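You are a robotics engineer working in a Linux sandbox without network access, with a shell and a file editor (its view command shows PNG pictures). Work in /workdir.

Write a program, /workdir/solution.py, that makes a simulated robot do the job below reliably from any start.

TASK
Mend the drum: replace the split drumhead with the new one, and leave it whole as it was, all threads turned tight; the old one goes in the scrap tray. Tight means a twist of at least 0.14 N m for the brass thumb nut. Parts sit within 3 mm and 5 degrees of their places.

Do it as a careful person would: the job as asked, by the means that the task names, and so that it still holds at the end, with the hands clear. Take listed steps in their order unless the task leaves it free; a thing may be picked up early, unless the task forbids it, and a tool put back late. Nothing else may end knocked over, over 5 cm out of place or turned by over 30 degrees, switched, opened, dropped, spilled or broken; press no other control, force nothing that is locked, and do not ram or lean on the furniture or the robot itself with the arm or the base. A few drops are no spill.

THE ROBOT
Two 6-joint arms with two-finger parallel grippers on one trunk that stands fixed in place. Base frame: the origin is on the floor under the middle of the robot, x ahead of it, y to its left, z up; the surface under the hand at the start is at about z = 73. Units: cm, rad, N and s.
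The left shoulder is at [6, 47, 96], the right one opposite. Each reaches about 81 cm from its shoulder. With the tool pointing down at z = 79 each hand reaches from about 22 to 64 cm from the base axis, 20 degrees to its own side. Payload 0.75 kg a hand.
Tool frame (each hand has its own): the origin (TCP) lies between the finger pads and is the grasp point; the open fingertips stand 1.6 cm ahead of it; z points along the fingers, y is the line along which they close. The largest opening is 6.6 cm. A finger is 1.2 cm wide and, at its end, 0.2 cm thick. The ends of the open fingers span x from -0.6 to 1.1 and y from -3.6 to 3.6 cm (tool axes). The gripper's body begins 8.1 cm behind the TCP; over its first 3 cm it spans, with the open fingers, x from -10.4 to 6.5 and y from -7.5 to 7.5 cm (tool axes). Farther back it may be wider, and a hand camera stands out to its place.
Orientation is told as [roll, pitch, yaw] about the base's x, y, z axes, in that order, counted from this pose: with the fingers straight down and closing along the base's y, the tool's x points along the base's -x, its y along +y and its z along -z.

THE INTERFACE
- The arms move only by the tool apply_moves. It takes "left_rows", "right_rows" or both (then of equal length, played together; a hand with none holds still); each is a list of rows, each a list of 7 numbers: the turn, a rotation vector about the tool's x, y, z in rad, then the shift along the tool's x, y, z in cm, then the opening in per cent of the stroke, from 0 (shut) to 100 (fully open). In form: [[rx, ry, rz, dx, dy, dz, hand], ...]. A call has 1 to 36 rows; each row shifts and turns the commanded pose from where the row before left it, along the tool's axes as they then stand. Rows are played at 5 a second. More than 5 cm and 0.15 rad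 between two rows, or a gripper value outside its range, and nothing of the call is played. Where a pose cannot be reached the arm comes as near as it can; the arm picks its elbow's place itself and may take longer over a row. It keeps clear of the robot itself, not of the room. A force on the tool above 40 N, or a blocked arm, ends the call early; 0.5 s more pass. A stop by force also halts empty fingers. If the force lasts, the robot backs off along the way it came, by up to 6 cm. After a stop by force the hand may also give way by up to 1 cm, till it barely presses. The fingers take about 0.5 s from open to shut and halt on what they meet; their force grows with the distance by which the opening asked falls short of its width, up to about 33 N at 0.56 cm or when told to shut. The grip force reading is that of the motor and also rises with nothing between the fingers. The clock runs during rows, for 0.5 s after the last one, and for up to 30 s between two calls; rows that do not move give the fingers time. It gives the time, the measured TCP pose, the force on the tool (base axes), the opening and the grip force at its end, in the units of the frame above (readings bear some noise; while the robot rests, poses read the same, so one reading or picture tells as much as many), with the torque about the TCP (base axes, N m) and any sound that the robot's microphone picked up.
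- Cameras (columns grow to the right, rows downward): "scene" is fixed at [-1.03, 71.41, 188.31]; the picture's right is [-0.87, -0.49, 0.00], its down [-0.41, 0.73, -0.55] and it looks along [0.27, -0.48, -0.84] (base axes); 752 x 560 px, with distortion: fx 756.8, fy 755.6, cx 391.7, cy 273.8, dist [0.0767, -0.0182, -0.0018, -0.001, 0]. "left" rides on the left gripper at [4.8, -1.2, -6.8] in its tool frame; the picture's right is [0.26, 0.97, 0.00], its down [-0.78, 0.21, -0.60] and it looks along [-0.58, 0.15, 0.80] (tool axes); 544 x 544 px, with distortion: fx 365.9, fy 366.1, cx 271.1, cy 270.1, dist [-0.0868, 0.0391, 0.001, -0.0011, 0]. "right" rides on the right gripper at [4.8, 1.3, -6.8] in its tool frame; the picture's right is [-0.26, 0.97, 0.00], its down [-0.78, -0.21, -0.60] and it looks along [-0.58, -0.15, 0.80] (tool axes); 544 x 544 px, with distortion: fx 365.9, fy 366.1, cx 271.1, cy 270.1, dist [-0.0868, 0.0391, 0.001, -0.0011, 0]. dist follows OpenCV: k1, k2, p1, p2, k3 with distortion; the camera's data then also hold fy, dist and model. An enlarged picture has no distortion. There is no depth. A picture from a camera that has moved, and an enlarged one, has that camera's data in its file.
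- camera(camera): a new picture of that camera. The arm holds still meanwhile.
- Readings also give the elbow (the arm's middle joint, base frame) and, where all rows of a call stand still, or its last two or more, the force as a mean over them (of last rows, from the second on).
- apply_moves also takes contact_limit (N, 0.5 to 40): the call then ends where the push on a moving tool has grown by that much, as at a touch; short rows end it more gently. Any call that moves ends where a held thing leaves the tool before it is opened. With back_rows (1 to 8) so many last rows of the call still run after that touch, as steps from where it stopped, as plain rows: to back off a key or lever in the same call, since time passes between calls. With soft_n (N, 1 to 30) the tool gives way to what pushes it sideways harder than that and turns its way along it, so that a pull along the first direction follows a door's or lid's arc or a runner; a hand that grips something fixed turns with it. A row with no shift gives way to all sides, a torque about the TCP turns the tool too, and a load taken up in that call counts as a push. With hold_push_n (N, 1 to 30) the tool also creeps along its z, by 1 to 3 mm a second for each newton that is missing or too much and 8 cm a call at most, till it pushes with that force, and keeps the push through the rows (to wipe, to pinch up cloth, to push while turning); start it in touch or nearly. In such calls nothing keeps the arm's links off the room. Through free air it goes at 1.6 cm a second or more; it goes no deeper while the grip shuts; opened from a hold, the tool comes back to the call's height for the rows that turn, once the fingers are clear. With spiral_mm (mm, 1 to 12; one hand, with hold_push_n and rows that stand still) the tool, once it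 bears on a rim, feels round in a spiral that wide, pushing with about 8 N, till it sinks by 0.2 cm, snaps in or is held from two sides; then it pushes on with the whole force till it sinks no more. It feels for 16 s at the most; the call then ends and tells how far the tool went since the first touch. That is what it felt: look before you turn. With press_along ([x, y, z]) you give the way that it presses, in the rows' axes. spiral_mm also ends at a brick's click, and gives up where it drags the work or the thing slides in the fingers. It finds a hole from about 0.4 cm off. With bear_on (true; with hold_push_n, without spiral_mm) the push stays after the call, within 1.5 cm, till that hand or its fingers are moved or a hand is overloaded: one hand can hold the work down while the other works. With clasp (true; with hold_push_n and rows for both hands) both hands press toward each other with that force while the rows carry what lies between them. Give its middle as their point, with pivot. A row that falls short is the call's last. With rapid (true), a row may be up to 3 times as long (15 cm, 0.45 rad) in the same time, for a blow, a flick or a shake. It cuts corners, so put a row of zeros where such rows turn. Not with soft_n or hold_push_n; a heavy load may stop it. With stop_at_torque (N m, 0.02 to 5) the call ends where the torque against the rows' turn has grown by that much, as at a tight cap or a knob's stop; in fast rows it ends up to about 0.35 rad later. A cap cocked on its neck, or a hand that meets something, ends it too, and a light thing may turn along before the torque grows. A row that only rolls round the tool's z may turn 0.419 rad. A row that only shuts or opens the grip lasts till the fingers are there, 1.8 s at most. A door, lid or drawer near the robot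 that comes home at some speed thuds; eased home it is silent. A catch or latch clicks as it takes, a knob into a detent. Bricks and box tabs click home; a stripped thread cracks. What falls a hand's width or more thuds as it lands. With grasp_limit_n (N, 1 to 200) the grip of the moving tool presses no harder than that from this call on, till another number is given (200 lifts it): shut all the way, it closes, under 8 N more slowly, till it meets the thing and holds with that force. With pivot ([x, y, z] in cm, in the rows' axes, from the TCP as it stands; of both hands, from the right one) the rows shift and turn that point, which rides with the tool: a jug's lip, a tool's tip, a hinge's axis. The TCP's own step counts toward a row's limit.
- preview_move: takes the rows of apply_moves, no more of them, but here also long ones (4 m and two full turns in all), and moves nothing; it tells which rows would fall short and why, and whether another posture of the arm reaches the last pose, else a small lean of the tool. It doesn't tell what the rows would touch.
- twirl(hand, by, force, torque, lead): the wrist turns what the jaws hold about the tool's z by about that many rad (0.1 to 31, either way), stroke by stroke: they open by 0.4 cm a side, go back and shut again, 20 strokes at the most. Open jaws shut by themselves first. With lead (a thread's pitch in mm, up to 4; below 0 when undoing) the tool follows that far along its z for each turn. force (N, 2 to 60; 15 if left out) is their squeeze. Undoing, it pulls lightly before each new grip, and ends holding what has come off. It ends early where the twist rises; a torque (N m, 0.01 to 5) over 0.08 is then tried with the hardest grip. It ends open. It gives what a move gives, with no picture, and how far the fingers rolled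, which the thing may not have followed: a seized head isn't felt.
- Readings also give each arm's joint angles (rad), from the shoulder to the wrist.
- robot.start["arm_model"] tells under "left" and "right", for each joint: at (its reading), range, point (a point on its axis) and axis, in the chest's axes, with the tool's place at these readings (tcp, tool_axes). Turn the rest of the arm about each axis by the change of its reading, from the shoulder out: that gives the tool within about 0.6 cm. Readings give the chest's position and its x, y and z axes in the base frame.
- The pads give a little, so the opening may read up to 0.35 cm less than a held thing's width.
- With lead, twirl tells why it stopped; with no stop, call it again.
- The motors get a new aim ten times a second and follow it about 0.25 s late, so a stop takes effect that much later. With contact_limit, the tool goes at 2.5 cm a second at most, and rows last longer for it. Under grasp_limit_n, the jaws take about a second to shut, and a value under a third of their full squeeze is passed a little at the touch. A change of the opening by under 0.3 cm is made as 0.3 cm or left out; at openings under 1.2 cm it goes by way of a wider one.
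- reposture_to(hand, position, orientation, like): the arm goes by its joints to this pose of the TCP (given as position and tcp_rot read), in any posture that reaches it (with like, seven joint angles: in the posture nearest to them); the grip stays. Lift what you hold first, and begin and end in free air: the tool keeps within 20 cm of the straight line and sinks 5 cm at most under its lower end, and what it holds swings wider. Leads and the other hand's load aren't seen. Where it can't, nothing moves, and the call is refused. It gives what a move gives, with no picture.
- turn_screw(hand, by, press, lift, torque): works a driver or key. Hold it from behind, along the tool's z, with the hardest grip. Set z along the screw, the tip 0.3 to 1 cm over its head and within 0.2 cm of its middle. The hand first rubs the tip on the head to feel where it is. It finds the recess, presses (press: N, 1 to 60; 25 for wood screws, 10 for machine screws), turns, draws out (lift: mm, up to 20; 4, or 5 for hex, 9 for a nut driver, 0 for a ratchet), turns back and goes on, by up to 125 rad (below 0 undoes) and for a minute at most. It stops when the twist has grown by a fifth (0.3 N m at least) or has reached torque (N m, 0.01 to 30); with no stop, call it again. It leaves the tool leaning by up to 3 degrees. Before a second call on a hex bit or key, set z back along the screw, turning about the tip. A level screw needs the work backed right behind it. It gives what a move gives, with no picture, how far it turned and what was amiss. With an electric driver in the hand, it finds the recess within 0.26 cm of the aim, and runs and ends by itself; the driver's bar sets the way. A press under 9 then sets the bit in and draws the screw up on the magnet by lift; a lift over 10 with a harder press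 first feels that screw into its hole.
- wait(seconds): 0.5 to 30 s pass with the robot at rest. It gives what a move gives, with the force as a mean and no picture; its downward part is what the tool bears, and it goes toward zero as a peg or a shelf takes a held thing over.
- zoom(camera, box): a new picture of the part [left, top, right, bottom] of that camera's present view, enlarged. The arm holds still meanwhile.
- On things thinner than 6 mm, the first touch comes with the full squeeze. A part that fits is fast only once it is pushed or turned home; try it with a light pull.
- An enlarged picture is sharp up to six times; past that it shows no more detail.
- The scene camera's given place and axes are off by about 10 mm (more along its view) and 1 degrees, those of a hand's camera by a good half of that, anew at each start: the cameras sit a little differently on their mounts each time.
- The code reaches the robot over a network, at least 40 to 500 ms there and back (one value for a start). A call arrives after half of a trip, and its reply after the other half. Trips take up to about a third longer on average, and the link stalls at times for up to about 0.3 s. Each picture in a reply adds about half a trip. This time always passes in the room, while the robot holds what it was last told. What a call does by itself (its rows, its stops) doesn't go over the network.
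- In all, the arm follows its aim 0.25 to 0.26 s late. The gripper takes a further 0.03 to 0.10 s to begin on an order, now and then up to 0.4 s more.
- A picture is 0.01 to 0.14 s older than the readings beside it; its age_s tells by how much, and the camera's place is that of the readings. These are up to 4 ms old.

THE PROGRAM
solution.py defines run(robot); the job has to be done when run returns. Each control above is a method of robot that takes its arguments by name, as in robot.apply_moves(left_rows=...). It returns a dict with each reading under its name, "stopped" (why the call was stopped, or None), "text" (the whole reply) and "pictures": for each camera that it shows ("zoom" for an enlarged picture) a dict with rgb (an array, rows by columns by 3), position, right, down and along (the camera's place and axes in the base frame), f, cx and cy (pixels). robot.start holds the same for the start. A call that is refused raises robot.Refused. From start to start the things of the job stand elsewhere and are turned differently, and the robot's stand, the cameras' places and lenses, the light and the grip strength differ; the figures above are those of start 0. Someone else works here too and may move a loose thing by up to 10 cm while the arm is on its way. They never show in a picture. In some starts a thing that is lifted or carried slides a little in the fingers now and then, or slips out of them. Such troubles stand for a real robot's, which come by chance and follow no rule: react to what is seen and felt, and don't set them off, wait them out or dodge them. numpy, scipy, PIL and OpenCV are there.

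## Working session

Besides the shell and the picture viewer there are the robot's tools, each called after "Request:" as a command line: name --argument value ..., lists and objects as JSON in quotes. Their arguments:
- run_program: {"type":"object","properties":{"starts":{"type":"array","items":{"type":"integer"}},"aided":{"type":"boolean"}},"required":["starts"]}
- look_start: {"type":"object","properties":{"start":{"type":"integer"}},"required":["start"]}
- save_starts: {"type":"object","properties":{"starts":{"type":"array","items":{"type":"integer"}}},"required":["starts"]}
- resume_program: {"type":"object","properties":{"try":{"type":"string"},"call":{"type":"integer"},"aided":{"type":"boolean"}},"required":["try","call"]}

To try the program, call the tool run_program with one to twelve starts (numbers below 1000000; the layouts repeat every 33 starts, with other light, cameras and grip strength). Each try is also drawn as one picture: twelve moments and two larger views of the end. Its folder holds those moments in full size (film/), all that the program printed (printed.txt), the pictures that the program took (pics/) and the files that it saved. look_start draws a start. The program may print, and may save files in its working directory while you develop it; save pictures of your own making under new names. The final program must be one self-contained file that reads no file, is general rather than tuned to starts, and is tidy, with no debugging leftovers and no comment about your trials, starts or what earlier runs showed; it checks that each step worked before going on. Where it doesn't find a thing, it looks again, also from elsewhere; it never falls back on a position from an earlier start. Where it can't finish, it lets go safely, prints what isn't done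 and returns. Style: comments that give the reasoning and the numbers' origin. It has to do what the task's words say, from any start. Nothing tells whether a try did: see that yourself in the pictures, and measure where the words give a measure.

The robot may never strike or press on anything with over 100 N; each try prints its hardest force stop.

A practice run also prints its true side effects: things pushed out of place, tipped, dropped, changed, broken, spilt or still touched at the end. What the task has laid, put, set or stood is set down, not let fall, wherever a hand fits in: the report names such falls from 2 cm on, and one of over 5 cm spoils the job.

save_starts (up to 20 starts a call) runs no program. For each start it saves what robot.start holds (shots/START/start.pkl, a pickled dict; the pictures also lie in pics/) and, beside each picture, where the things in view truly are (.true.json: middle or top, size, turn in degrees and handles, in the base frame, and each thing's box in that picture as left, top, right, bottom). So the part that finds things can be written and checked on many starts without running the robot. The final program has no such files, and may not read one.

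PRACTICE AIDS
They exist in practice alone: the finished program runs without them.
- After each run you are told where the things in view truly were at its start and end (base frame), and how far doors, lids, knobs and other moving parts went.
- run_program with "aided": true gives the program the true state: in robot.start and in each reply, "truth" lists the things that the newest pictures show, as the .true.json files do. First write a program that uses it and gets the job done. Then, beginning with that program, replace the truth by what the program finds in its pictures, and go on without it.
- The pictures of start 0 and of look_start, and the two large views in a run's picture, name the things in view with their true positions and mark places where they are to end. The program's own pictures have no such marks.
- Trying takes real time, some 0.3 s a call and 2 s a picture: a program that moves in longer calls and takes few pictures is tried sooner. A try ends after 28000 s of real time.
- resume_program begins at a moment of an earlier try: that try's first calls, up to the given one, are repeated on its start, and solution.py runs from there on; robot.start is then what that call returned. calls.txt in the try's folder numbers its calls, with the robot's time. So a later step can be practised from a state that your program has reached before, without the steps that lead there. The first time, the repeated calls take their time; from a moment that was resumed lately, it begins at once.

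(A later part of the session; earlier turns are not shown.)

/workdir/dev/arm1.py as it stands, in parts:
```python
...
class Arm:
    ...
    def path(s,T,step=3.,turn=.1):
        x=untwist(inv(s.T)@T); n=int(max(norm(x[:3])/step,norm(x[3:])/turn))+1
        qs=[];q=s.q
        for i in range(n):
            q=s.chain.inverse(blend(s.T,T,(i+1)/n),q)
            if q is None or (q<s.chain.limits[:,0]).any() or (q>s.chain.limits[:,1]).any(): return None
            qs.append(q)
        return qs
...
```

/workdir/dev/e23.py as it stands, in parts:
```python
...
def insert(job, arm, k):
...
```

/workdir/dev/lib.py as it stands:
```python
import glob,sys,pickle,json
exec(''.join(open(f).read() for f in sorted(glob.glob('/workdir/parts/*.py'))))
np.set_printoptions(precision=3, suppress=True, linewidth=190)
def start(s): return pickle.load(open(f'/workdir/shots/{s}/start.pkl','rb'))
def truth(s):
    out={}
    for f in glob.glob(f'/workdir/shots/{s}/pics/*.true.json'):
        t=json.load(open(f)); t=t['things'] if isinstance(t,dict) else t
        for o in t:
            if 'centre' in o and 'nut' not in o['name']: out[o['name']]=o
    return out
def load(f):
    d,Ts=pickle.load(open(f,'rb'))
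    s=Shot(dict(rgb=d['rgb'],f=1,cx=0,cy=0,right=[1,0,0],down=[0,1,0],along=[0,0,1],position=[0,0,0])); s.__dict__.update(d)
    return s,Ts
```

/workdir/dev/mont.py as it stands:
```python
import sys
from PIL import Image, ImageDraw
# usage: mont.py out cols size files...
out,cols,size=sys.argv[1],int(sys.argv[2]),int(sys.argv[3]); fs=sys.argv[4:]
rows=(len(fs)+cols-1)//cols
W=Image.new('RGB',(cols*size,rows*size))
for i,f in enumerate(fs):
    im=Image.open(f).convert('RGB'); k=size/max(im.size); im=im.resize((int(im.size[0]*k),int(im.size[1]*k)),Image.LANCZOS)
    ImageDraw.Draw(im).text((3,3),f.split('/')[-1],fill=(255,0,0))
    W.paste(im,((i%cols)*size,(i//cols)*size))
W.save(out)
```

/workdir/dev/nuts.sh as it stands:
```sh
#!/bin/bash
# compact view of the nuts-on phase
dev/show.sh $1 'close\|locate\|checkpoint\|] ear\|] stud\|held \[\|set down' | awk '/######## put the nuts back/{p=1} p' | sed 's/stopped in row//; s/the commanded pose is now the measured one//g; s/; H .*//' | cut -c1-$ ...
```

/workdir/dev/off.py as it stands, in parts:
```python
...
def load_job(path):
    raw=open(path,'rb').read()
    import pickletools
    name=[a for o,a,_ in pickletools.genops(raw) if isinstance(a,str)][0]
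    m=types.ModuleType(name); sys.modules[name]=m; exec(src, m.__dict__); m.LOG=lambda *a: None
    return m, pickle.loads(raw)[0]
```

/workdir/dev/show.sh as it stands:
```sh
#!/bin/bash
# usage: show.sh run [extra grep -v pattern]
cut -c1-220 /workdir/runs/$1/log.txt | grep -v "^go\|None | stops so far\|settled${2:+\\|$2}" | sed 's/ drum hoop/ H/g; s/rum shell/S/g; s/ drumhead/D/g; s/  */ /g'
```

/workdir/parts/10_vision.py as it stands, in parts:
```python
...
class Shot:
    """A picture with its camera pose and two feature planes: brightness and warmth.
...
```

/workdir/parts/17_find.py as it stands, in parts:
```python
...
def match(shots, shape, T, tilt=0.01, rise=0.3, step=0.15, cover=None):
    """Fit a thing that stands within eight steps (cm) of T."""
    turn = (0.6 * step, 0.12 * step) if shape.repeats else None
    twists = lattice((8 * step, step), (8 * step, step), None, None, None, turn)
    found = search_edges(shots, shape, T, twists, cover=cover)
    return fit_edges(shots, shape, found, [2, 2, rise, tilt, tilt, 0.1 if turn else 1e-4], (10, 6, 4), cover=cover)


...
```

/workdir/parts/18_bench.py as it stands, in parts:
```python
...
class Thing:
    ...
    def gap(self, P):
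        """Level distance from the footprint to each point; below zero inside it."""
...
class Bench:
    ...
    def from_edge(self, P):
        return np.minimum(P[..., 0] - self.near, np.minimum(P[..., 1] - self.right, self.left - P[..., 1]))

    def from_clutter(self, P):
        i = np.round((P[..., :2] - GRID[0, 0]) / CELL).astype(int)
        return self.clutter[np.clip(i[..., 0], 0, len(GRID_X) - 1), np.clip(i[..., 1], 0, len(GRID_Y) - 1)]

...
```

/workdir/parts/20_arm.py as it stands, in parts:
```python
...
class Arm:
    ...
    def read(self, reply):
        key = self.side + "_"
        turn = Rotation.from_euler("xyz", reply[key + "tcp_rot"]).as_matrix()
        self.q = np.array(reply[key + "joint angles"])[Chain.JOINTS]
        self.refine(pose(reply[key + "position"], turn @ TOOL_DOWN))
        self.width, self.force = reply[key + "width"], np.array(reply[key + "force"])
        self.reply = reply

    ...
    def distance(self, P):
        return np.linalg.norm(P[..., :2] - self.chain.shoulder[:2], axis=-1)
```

```bash
cd /workdir && echo "=== 37"; dev/nuts.sh 057_start37 130 | grep -v "^ nut\|fetched\|go \|^run\|^sunk\|^on?" | tail -22; echo "=== 40"; dev/nuts.sh 057_start40 140 | grep -v "^ nut\|go \|^run" | tail -16; echo "=== 39"; dev/show.sh 057_start39 | tail -12 | cut -c1-150;  echo "=== 43"; grep -B7 -A3 "force" runs/057_start43/log.txt | grep -v settled | head -14 | cut -c1-220
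```

```text
=== 37
[144] spot [ 43. -51. 73.] [array([ 43.008, -51.431, 73. ])]
[146] see nut [array([1.88, 0. , 0. ]), array([1.64, 3.14, 0. ])] [1.88 0. 0. ] [ 43.09 -51.36 73. ] [44.2, -50.8, 74.2] y70.0 t0
#### nut on 4 right 1270.8
 call 683 apply_moves | None | the right tool went since the first touch: [-0.11, -1.34, -0.45]
 call 735 apply_moves |  8 (right hand): the torque grew by the amount asked;  | stopped in row 8 (right hand): the torque grew by
!! give up 4 1.66
#### nut on 5 right 1428.7
 call 783 apply_moves |  15 (right hand): the torque grew by the amount asked;  | stopped in row 15 (right hand): the torque grew 
bring (np.float64(275.55805312303073), np.float64(36.5), np.float64(-13.5), np.float64(0.3168438055692939)) [43.179 -2.551 73. ] -
shift [ 1.71 -12.734 0. 0. 0. 0.999] S [43.4, -2.0, 76.2] y-128.0 t0
wall right 0.18 [-0.009 0.096 0.098 -0.004 0.003 -0.014]
shift [0.04 0.079 0. 0. 0. 0.019] S [36.9, -13.2, 76.2] y-72.0 t0
#### nut on 1 right 1549.2
!! retrieve 1 [ 54.814 -27.121 73. ]
[180] spot [ 54.814 -27.121 73. ] []
[181] spot [ 54.814 -27.121 73. ] []
[182] spot [ 68.814 -27.121 73. ] []
[183] spot [ 54.814 -13.121 73. ] []
[184] spot [ 54.814 -13.121 73. ] []
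[185] spot [ 40.814 -27.121 73. ] []
[186] spot [ 40.814 -27.121 73. ] []
[187] spot [ 54.814 -41.121 73. ] []
=== 40
on? [0.126 0.04 0.404] [31.7, -2.7, 80.1] y87.0 t0 [40.8, -7.8, 76.2] y-59.0 t0
!! give up 3 3.09
#### nut on 3 right 1640.9
 call 890 apply_moves | None | heard: thud
#### nut on 2 left 1739.6
!! retrieve 2 [36.1 10.956 73. ]
[202] spot [36.1 10.956 73. ] []
[203] spot [36.1 10.956 73. ] []
[204] spot [50.1 10.956 73. ] []
[205] spot [50.1 10.956 73. ] []
[206] spot [36.1 24.956 73. ] []
[207] spot [36.1 24.956 73. ] []
[208] spot [22.1 10.956 73. ] []
[209] spot [22.1 10.956 73. ] []
[210] spot [36.1 -3.044 73. ] []
[211] spot [36.1 -3.044 73. ] []
=== 39
run 0.266 True 0.2 -0.11 2.07 [27.7, -10.7, 79.6] y111.0 t0 S [36.3, -4.9, 76.2] y-56.0 t0 ; H [36.5, -4.9, 79.0] y-56.0 t0
!! give up 3 3.07
[240] locate drum 0.75 456 [-0.138 0.158 -0.079 -0.004 -0.004 0. ]
== checkpoint 1111 t 2044.2 nut 3 on
[241] locate drum 0.76 445 [ 0.033 -0.03 -0.086 -0.007 -0.007 0.001]
#### nut on 3 right 2046.1
[242] close 0.6 528 [-0.037 0.053 -0.094 0.001 -0.005 -0.002]
[243] locate drum 0.76 445 [-0.01 0.019 -0.093 -0.005 -0.006 0.001]
[244] close 0.59 504 [-0.036 0.029 -0.046 0.001 -0.005 -0.004]
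[245] locate drum 0.75 456 [-0.022 0.012 -0.094 -0.003 -0.005 -0.002]
[246] close 0.61 447 [-0.026 0.02 -0.049 -0.001 -0.005 -0.001]
[247] locate drum 0.75 440 [ 0.007 -0.016 -0.077 -0.007 -0.006 0.001]
=== 43
   call 960 apply_moves | stopped in row 11 (right hand): the torque grew by the amount asked; the commanded pose is now the measured one | stopped in row 11 (right hand): the torque grew by the amount asked; the command
run 0.146 True 3.82 -0.22 2.08 [27.4, -24.6, 79.6] y-140.0 t0 rum shell [37.7, -25.8, 76.2] y-96.0 t0 ; drum hoop [37.8, -25.7, 79.0] y-96.0 t0
== checkpoint 962 t 1651.8 nut 3 on
go right [ 31.079 -30.742  98.735] rise 0 1 2.0
[208] locate drum 0.84 415 [-0.523  2.134 -0.06   0.005  0.002  0.237]
#### nut on 4 right 1653.8
go right [ 31.033 -30.952  78.95 ] rise 3 3 -2.2
   call 965 apply_moves | stopped in row 8 (right hand): the force on the tool passed its limit at 63 N (the readings are from after the stop); the commanded pose is now the measured one | stopped in row 8 (right hand): 
[209] close 0.68 106 [-0.231 -0.216 -0.027 -0.     0.     0.   ]
!! retrieve 4 [ 31.033 -30.952  73.   ]
go right [ 31.434 -28.871  98.735] rise 0 1 -1.5
```

```bash
cd /workdir && echo "=== 35"; dev/show.sh 057_start35 'locate\|checkpoint\|held \[\|set down\|go \|close' | sed 's/stopped in row//; s/the commanded pose.*//; s/; H .*//' | awk '/give up|retrieve/{p=1} p' | head -24 | cut -c1-150;  dev/show.sh 057_start35 | grep -B9 -m1 "give up\|retrieve" | cut -c1-170; echo "=== 41"; dev/show.sh 057_start41 'locate\|checkpoint\|held \[\|set down\|go \|close\|call' | awk '/## tighten the/{p=1} p' | tail -22 | cut -c1-140
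```

```text
=== 35
!! retrieve 2 [ 30.223 -29.726 79.852]
[77] spot [ 30.223 -29.726 73. ] [array([ 32.432, -27.712, 73. ])]
[79] spot [ 32.432 -27.712 73. ] [array([ 31.889, -28.19 , 73. ])]
[81] spot [ 31.889 -28.19 73. ] [array([ 31.92 , -28.032, 73. ])]
[83] spot [ 31.92 -28.032 73. ] [array([ 32.022, -28.128, 73. ])]
[85] spot [ 32.022 -28.128 73. ] [array([ 31.948, -28.097, 73. ])]
[87] spot [ 31.948 -28.097 73. ] [array([ 31.937, -28.113, 73. ])]
[89] spot [ 31.937 -28.113 73. ] [array([ 31.927, -28.13 , 73. ])]
[67] close 0.86 347 [-0.094 -0.042 -0.049 0.004 0.004 -0.003]
 nut 2 0.9 108 lift 0.47 in tool [ 0.198 -0.075 2.624] [40.0, -7.7, 79.9] y146.0 t0 [43.7, -17.4, 76.2] y-99.0 t0
[68] close 0.86 331 [ 0.014 -0.016 -0.047 0.003 0.004 -0.001]
 nut 2 0.89 108 lift 0.56 in tool [-0.097 0.084 2.158] [40.0, -7.7, 80.0] y116.0 t0 [43.7, -17.4, 76.2] y-99.0 t0
[69] close 0.91 153 [ 0.023 -0.025 -0.089 0.004 0.001 0.013]
[70] pull [-0.249 0.142 0.59 ] gap 0.01 2.07 [39.8, -8.0, 80.6] y86.0 t2 S [43.6, -17.6, 76.4] y-98.0 t2
[71] pull [-0.039 0.061 2.133] gap 1.75 2.11 [39.8, -7.8, 82.1] y85.0 t7 S [43.5, -16.9, 77.0] y-99.0 t7
[72] held [0.57, 0.57] 109 [ 0.021 -0. 2.479] -> [0.004 0.072 2.656]
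 call 357 apply_moves | None | heard: thud, thud, thud, thud
!! retrieve 2 [ 30.223 -29.726 79.852]
=== 41
along False 0.0
#### tighten 3 right 2088.9
 nut 3 0.68 109 lift -0.23 in tool [-0.064 0.08 6.954] [18.6, -28.2, 79.5] y116.0 t0 [28.9, -27.0, 76.2] y-84.0 t0
along False 0.0
#### tighten 3 right 2109.9
 nut 3 0.83 109 lift 0.335 in tool [ 0.075 -0.213 6.461] [18.6, -28.2, 79.5] y116.0 t0 [28.9, -27.0, 76.2] y-84.0 t0
along False 0.0
#### tighten 3 right 2135.9
 nut 3 0.44 109 lift -0.121 in tool [0.168 0.126 6.785] [18.6, -28.2, 79.5] y116.0 t0 [28.9, -27.0, 76.2] y-84.0 t0
along False 0.0
#### tighten 3 right 2148.4
 nut 3 0.89 109 lift 0.328 in tool [-0.059 0.015 6.6 ] [18.6, -28.2, 79.5] y116.0 t0 [28.9, -27.0, 76.2] y-84.0 t0
along False 0.0
#### tighten 3 right 2174.5
 nut 3 0.76 109 lift -0.28 in tool [-0.259 0.094 6.979] [18.6, -28.2, 79.5] y116.0 t0 [28.9, -27.0, 76.2] y-84.0 t0
along False 0.0
#### tighten 3 right 2196.0
 nut 3 0.81 109 lift 0.331 in tool [ 0.233 -0.09 6.266] [18.6, -28.2, 79.5] y116.0 t0 [28.9, -27.0, 76.2] y-84.0 t0
along False 0.0
#### tighten 3 right 2222.0
 nut 3 0.87 109 lift 0.323 in tool [ 0.228 -0.129 6.531] [18.6, -28.2, 79.5] y116.0 t0 [28.9, -27.0, 76.2] y-84.0 t0
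along False 0.01
```

```bash
cd /workdir && python3 dev/mont.py /tmp/m.png 2 544 runs/057_start39/k244_close.jpg runs/057_start39/k245_drum.jpg
```

```text
(no output)
```

View /tmp/m.png

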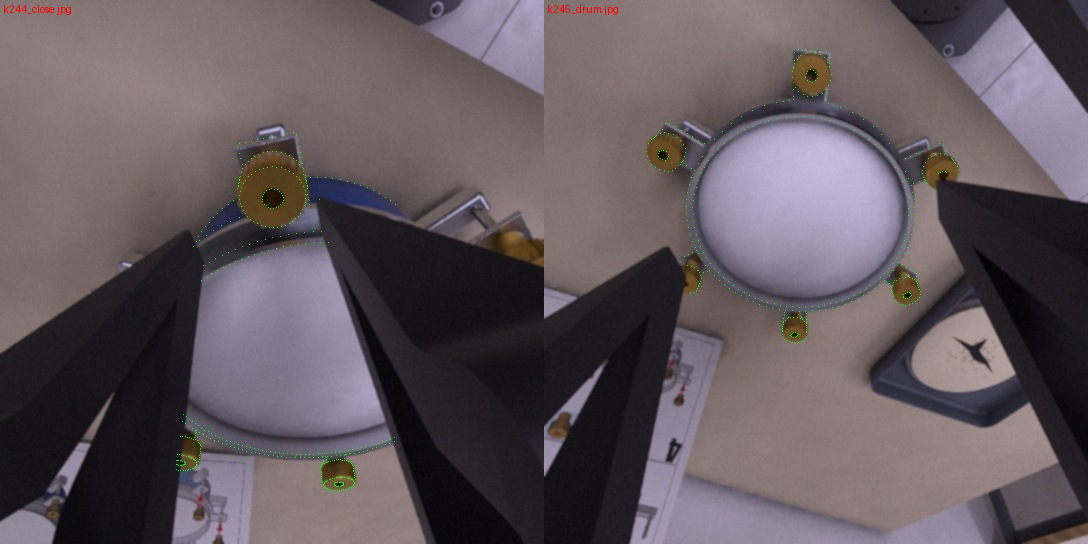

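```bash
cd /workdir && cat parts/18_bench.py dev/off.py && cat > dev/t23.py <<'E'
import sys,glob,re; sys.path.insert(0,'dev')
from off import *
import cv2, numpy as np
ims=[]
for s in sys.argv[2:]:
    d='runs/%s_start%s/'%(sys.argv[1],s)
    n=[l.split()[2] for l in open(d+'log.txt') if 'STEP lift the hoop' in l]
    if not n: continue
    m,job=load_job(d+'ck%04d.pkl'%int(n[0]))
    b=job.bench; G=m.GRID
    im=np.zeros(G.shape[:2]+(3,),np.uint8)
    im[b.from_edge(G)>0]=(70,70,70); im[b.from_clutter(G)<=0]=(0,0,120)
    for a in job.arms: im[(abs(a.distance(G)-53)<0.3)|(abs(a.distance(G)-26)<0.3)]=(0,160,0)
    for t in b.things: im[t.gap(G)<0]=(0,200,255) if t.half<2 else (200,160,120)
    im[abs(job.drum_home.gap(G))<0.3]=(255,0,0)
    im=cv2.resize(im[::-1,::-1],None,fx=1.5,fy=1.5,interpolation=cv2.INTER_NEAREST); cv2.putText(im,s,(5,20),0,0.6,(255,255,255)); ims.append(im)
while len(ims)%2: ims.append(ims[0]*0)
cv2.imwrite('/tmp/m.png',np.vstack([np.hstack(ims[i:i+2]) for i in range(0,len(ims),2)]))
E
python3 dev/t23.py 057 33 34 36 37 40 41 42 43
```

```text
# ---------------------------------------------------------------- room on the table

PLATFORM_EDGE, PLATFORM_TOP = 19.5, 83.5  # the robot's own stand
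CLUTTER_TOP = 100.0                       # whatever is not part of the job is taken to be this tall

# Corners of the gripper's rail, motor housing, camera and wrist (tool frame).
GRIPPER = np.array([[x, y, z] for xs, ys, zs in (((-2.0, 2.3), (-7.5, -4, 4, 7.5), (-7.5, -10)),
                                                 ((-11, -6), (-3, 3), (-8.5, -13.5)),
                                                 ((4, 8.5), (-3.5, 3.5), (-6, -10)),
                                                 ((-4, 4), (-4, 4), (-15, -20, -24)))
                    for x in xs for y in ys for z in zs])


class Thing:
    """Something that stands on the table: its pose, its footprint and its height."""

    def __init__(self, T, half, top, square=False):
        self.T, self.half, self.top, self.square = T, half, top, square

    @property
    def at(self):
        return self.T[:3, 3]

    def gap(self, P):
        """Level distance from the footprint to each point; below zero inside it."""
        o = (P[..., :2] - self.at[:2]) @ self.T[:2, :2]
        if not self.square:
            return np.linalg.norm(o, axis=-1) - self.half
        o = np.abs(o) - self.half
        return np.linalg.norm(np.maximum(o, 0), axis=-1) + np.minimum(o.max(-1), 0)


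class Bench:
    """The table's edges, the things of the job, and the clutter that has to be left alone."""

    def __init__(self, bare, things):
        self.things = things
        for thing in things:
            bare = bare | (thing.gap(GRID) < 3.5)  # with the strip that it hides from the cameras
        _, labels, stats, _ = cv2.connectedComponentsWithStats(
            cv2.morphologyEx(bare.astype(np.uint8), cv2.MORPH_OPEN, np.ones((9, 9))))
        top = labels == 1 + stats[1:, cv2.CC_STAT_AREA].argmax()
        # Floor of the table's colour makes bulges, so each edge is taken where most of it lies.
        columns = top[:, top.sum(0) > 40]
        self.near = max(GRID_X[int(np.percentile(columns.argmax(0), 75))], PLATFORM_EDGE + 1.5)
        rows = top[(GRID_X > self.near + 3) & (GRID_X < self.near + 35)]
        self.right = GRID_Y[int(np.percentile(rows.argmax(1), 80))]
        self.left = GRID_Y[-1 - int(np.percentile(rows[:, ::-1].argmax(1), 80))]
        clutter = ~bare & (self.from_edge(GRID) > 4)
        clutter = cv2.morphologyEx(clutter.astype(np.uint8), cv2.MORPH_OPEN, np.ones((4, 4)))
        self.clutter = cv2.distanceTransform(1 - clutter, cv2.DIST_L2, 5) * CELL

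    def from_edge(self, P):
        return np.minimum(P[..., 0] - self.near, np.minimum(P[..., 1] - self.right, self.left - P[..., 1]))

    def from_clutter(self, P):
        i = np.round((P[..., :2] - GRID[0, 0]) / CELL).astype(int)
        return self.clutter[np.clip(i[..., 0], 0, len(GRID_X) - 1), np.clip(i[..., 1], 0, len(GRID_Y) - 1)]

    def room(self, P, besides=()):
        """Level distance from each point to the nearest thing or clutter."""
        return np.min([self.from_clutter(P)] + [t.gap(P) for t in self.things if t not in besides], 0)

    def clearance(self, P, besides=()):
        """How far the nearest of the points stays from everything, over it or beside it."""
        z = P[:, 2]
        gaps = [z - TABLE, np.maximum(P[:, 0] - PLATFORM_EDGE, z - PLATFORM_TOP),
                np.maximum(self.from_clutter(P), z - CLUTTER_TOP)]
        gaps += [np.maximum(t.gap(P), z - TABLE - t.top) for t in self.things if t not in besides]
        return float(np.min(gaps))
import sys, pickle, types
src=open('/workdir/solution.py').read()
src=src[:src.index("CK = ")] if "CK = " in src else src
import glob
def load_job(path):
    raw=open(path,'rb').read()
    import pickletools
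    name=[a for o,a,_ in pickletools.genops(raw) if isinstance(a,str)][0]
    m=types.ModuleType(name); sys.modules[name]=m; exec(src, m.__dict__); m.LOG=lambda *a: None
    return m, pickle.loads(raw)[0]
```

View /tmp/m.png

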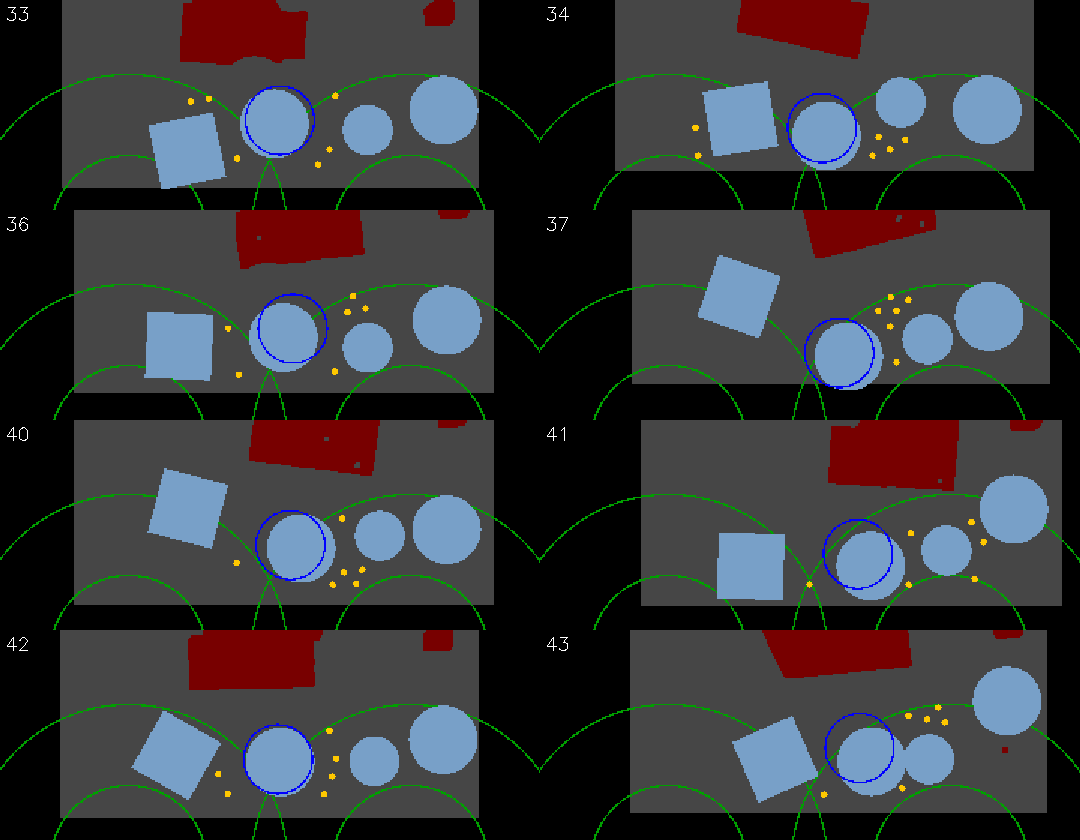

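```bash
cd /workdir && for r in 048 055 056 057; do for f in runs/${r}_start*/log.txt; do python3 - $f <<'E'
import sys,re
L=[l for l in open(sys.argv[1]).read().split('\n') if 'settled' not in l]
for i,l in enumerate(L):
    if 'left the tool' in l or 'thud' in l:
        prev=[x for x in L[max(0,i-3):i]]
        if any(x.strip().startswith(('nut','run')) or ' nut ' in x[:8] for x in prev[-1:]): continue
        m=re.search(r'row (\d+)',l)
        print(sys.argv[1].split('/')[1], 'LEFT' if 'left the' in l else 'thud', m and m.group(1), '<=', ' | '.join(re.sub(r' +',' ',x)[:52] for x in prev[-2:]))
E
done; done | cut -c1-170
```

```text
048_start12 LEFT 3 <= [100] close 0.92 109 [ 0.033 -0.234 -0.115 0. -0.001 | [101] close 0.93 109 [-0.062 0.061 -0.194 0.001 -0.0
048_start2 LEFT 7 <= edge 2.15 [ 0.018 -0.098 0.112 -0.004 -0.007 0.004]  | raised 1.39 [ 0.282 0.098 0.126 -0.004 0.005 0.005] 
048_start4 LEFT 7 <= edge 2.07 [ 0.179 0.113 0.003 -0.002 0.006 0.005] dr | raised 1.36 [-0.08 0.205 0.207 -0.002 -0.003 0.008] 
048_start5 thud None <= go right [ 24. -42. 108.] rise 0 1 2.0 | go left [ 32.348 6.65 106.311] rise 0 1 2.0
048_start7 LEFT 7 <= edge 2.07 [ 0.068 0.1 0.01 0.002 -0.006 0.002] drumh | raised 1.39 [-0.155 -0.046 0.175 0.005 0. -0.001] dr
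048_start8 LEFT 7 <= [85] close 0.92 144 [-0.158 0.104 -0.006 0.001 0.001 | wall right 0.17 [ 0.058 0.052 0.027 -0.001 0.003 0.0
048_start9 LEFT 6 <= edge 2.08 [ 0.026 0.09 -0.039 -0.003 0. 0.008] drumh | raised 1.38 [ 0.039 -0.031 0.175 0.001 -0.006 0. ] d
055_start14 LEFT 3 <= edge 2.12 [ 0.203 0.146 0.127 -0.003 0.001 0.001] dr | raised 1.33 [ 0.097 -0.078 -0.138 0.002 0.001 0.006]
055_start14 LEFT 16 <=  call 467 apply_moves | stopped in row 3 (left hand) | lifted 0.67 drumhead [43.5, -24.0, 77.5] y-91.0 t0 ;
055_start17 LEFT 13 <= [96] close 0.94 282 [ 0.05 -0.02 0.058 -0.009 0.002  | edge 1.93 [ 0.157 0.335 -0.18 -0.008 -0.007 0.006] d
055_start17 LEFT 12 <= raised 0.63 [-0.074 -1.038 0.019 0.003 0.001 -0.001] | lifted 0.63 drumhead [43.2, -28.9, 77.5] y-94.0 t0 ;
055_start17 LEFT 14 <= [102] close 0.95 280 [ 0.065 -0.218 0.013 -0.011 0.0 | edge 1.99 [ 0.245 0.27 -0.188 0.002 0.008 0.003] dru
055_start17 thud None <=  call 713 apply_moves | stopped in row 11 (left hand |  call 714 apply_moves | stopped in row 13 (left hand
055_start19 LEFT 14 <= [96] close 0.86 192 [-0.061 0.045 0.138 -0.004 -0. - | edge 1.98 [-0.111 -0.064 0.057 0.001 -0.004 0.005] d
055_start19 LEFT 12 <= raised 0.64 [ 0.017 1.16 0.004 -0.005 0.003 -0.004]  | lifted 0.64 drumhead [39.8, -29.3, 77.5] y-69.0 t0 ;
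055_start19 LEFT 18 <= [153] ear 0.95 73 [ 0.06 -0.045 0.002 0. 0. -0.002] | [154] stud 0.71 28 [ 0.02 -0.182 -0. ]
055_start21 LEFT 3 <= [94] close 0.99 150 [-0.103 0.051 0.036 -0.001 -0.00 | wall right 0.18 [-0.053 -0.123 0.032 0.004 -0.001 0.
055_start21 LEFT 6 <= lifted 1.3 drumhead [37.2, -35.5, 77.5] y-126.0 t0 ; | go left [34.914 33.523 87.774] rise 3 3 -0.7
055_start25 LEFT 3 <= lifted 1.05 drumhead [37.1, -33.5, 77.5] y-121.0 t0  | go left [37.664 40.241 87.774] rise 0 1 -0.3
055_start26 LEFT 6 <= edge 2.12 [ 0.061 0.216 0.031 -0.007 -0.002 -0.005]  | raised 1.35 [ 0.062 -0.971 0.056 0.018 0.005 0.002] 
055_start26 LEFT 15 <= lifted 1.3 drumhead [47.7, -47.9, 77.5] y-112.0 t0 ; | go left [46.292 18.021 87.774] rise 16 4 -0.8
055_start28 LEFT 6 <= edge 2.13 [ 0.119 0.193 0.069 -0.009 -0.005 -0.004]  | raised 1.34 [-0.163 -0.647 -0.01 0.007 -0.001 -0.007
055_start28 LEFT 7 <= lifted 1.29 drumhead [36.4, -33.8, 77.5] y-86.0 t0 ; | go left [42.656 29.485 87.774] rise 3 3 -0.3
055_start30 LEFT 6 <= edge 2.18 [-0.117 0.332 0.106 -0.005 -0.004 -0.01 ]  | raised 1.35 [ 0.097 -0.629 0.105 0.011 0.005 0.005] 
055_start30 LEFT 6 <= edge 2.3 [-0.057 0.305 0.131 -0.008 -0.003 -0.004] d | raised 1.41 [ 0.082 -1.299 -0.019 0.018 -0.001 0.006
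055_start30 LEFT 6 <= edge 2.25 [-0.254 0.279 0.066 -0.005 -0.004 0.002] d | raised 1.35 [ 0.126 -0.612 -0.047 0.004 0.001 -0.002
055_start30 LEFT 12 <= [162] ear 0.96 72 [-0.013 0.002 -0.023 0. 0. 0.017] | [163] stud 0.71 28 [ 0.141 -0.062 0. ]
055_start32 LEFT 5 <= lifted 0.17 drum hoop [48.6, 4.1, 83.2] y45.0 t2 ; r | go left [38.789 59.812 80.55 ] rise 3 3 2.0
056_start4 thud None <= METHOD 2 | on stud right [-0.054 0.056] [-0.034 -0.024] h [1.05
056_start8 thud None <= !! give up 3 3.15 | go right [ 23.084 -27.243 96.769] rise 0 1 1.8
057_start35 thud None <= [72] held [0.57, 0.57] 109 [ 0.021 -0. 2.479] -> [0. | go right [ 30. -31. 78.45] rise 6 3 1.3
```

```bash
cd /workdir && sed -n '/^def drum_shape/,/^def \|^[A-Z_]* = /p' parts/15_models.py | head -30; cat > dev/t24.py <<'E'
import sys,glob,re,pickle; sys.path.insert(0,'dev')
from off import *
import numpy as np, math
m,job=load_job(glob.glob('runs/057_start33/ck*.pkl')[0])
res=[]
for d in sorted(glob.glob('runs/057_start*/'))+sorted(glob.glob('runs/055_start*/')):
    for l in open(d+'log.txt'):
        g=re.match(r'\[(\d+)\] pull \[([^\]]*)\] gap ([-\d.]+)',l)
        if not g: continue
        dd,Ts=pickle.load(open(d+'k%03d_pull.pkl'%int(g[1]),'rb'))
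        step=np.array(g[2].split(),float); gap=float(g[3])
        if step[2]<0.55: continue
        shot=m.Shot.__new__(m.Shot); shot.__dict__.update(dd); shot.prepare() if hasattr(shot,'prepare') else None
        res.append((d,shot,Ts[0],step,gap,l))
        break
    break
print([a for a in dir(m.Shot) if not a.startswith('__')]); import inspect
E
python3 dev/t24.py; sed -n '/^class Shot/,/def project/p' parts/10_vision.py; grep -n "def load_shot\|def kshot" -A8 dev/lib.py | head -20
```

```text
def drum_shape(nuts, hoop, head):
    """The drum as far as it is put together; `nuts` tells how high each stands above its ear."""
    def draw(o):
        add_shell(o, RING_TOP if hoop else STUD_TOP)
        if hoop:
            add_hoop(o)
            o.tubes.append((ORIGIN, -1, RING_R, RING_FOOT, RING_TOP))
            o.circle(ORIGIN, RING_R, RING_FOOT, 60, facing=1)
        elif head:
            add_head(o)
        else:
            o.circle(ORIGIN, SHELL_R, SHELL_TOP, 90, facing=-1)
        for k, lift in nuts.items():
            add_nut(o, stud(k), EAR_TOP + lift)
    if hoop:
        return Shape(draw, HOOP_IN, HOOP_TOP, 6)
    return Shape(draw, SKIN_R, SKIN, 6) if head else Shape(draw, SHELL_R, SHELL_TOP, 6)


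NUT = Shape(lambda o: add_nut(o, ORIGIN, 0.0), NUT_R, NUT_H, 0)
['covered', 'hide', 'on_plane', 'project', 'shows']
class Shot:
    """A picture with its camera pose and two feature planes: brightness and warmth.

    Warmth, (R - B) / (R + B), hardly depends on shading: brass is about 0.42, the table
    0.13, steel and the new head 0, the shell -0.3.
    """

    def __init__(self, picture):
        self.rgb = picture["rgb"]
        self.height, self.width = self.rgb.shape[:2]
        self.focal = np.array([picture["f"], picture.get("fy", picture["f"])])
        self.centre = np.array([picture["cx"], picture["cy"]])
        self.lens = np.array(picture.get("dist", np.zeros(5)), float)
        axes = np.array([picture["right"], picture["down"], picture["along"]]).T
        self.T = pose(picture["position"], Rotation.from_matrix(axes).as_matrix())
        x = cv2.GaussianBlur(self.rgb.astype(np.float32), (0, 0), 0.8)
        self.light = np.sqrt(x.mean(2) / 64)
        self.warmth = (x[..., 0] - x[..., 2]) / (x[..., 0] + x[..., 2] + 30)
        self.planes = np.dstack([self.light, self.warmth])
        self.hidden = np.zeros((self.height, self.width), np.uint8)

    def project(self, X):
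```

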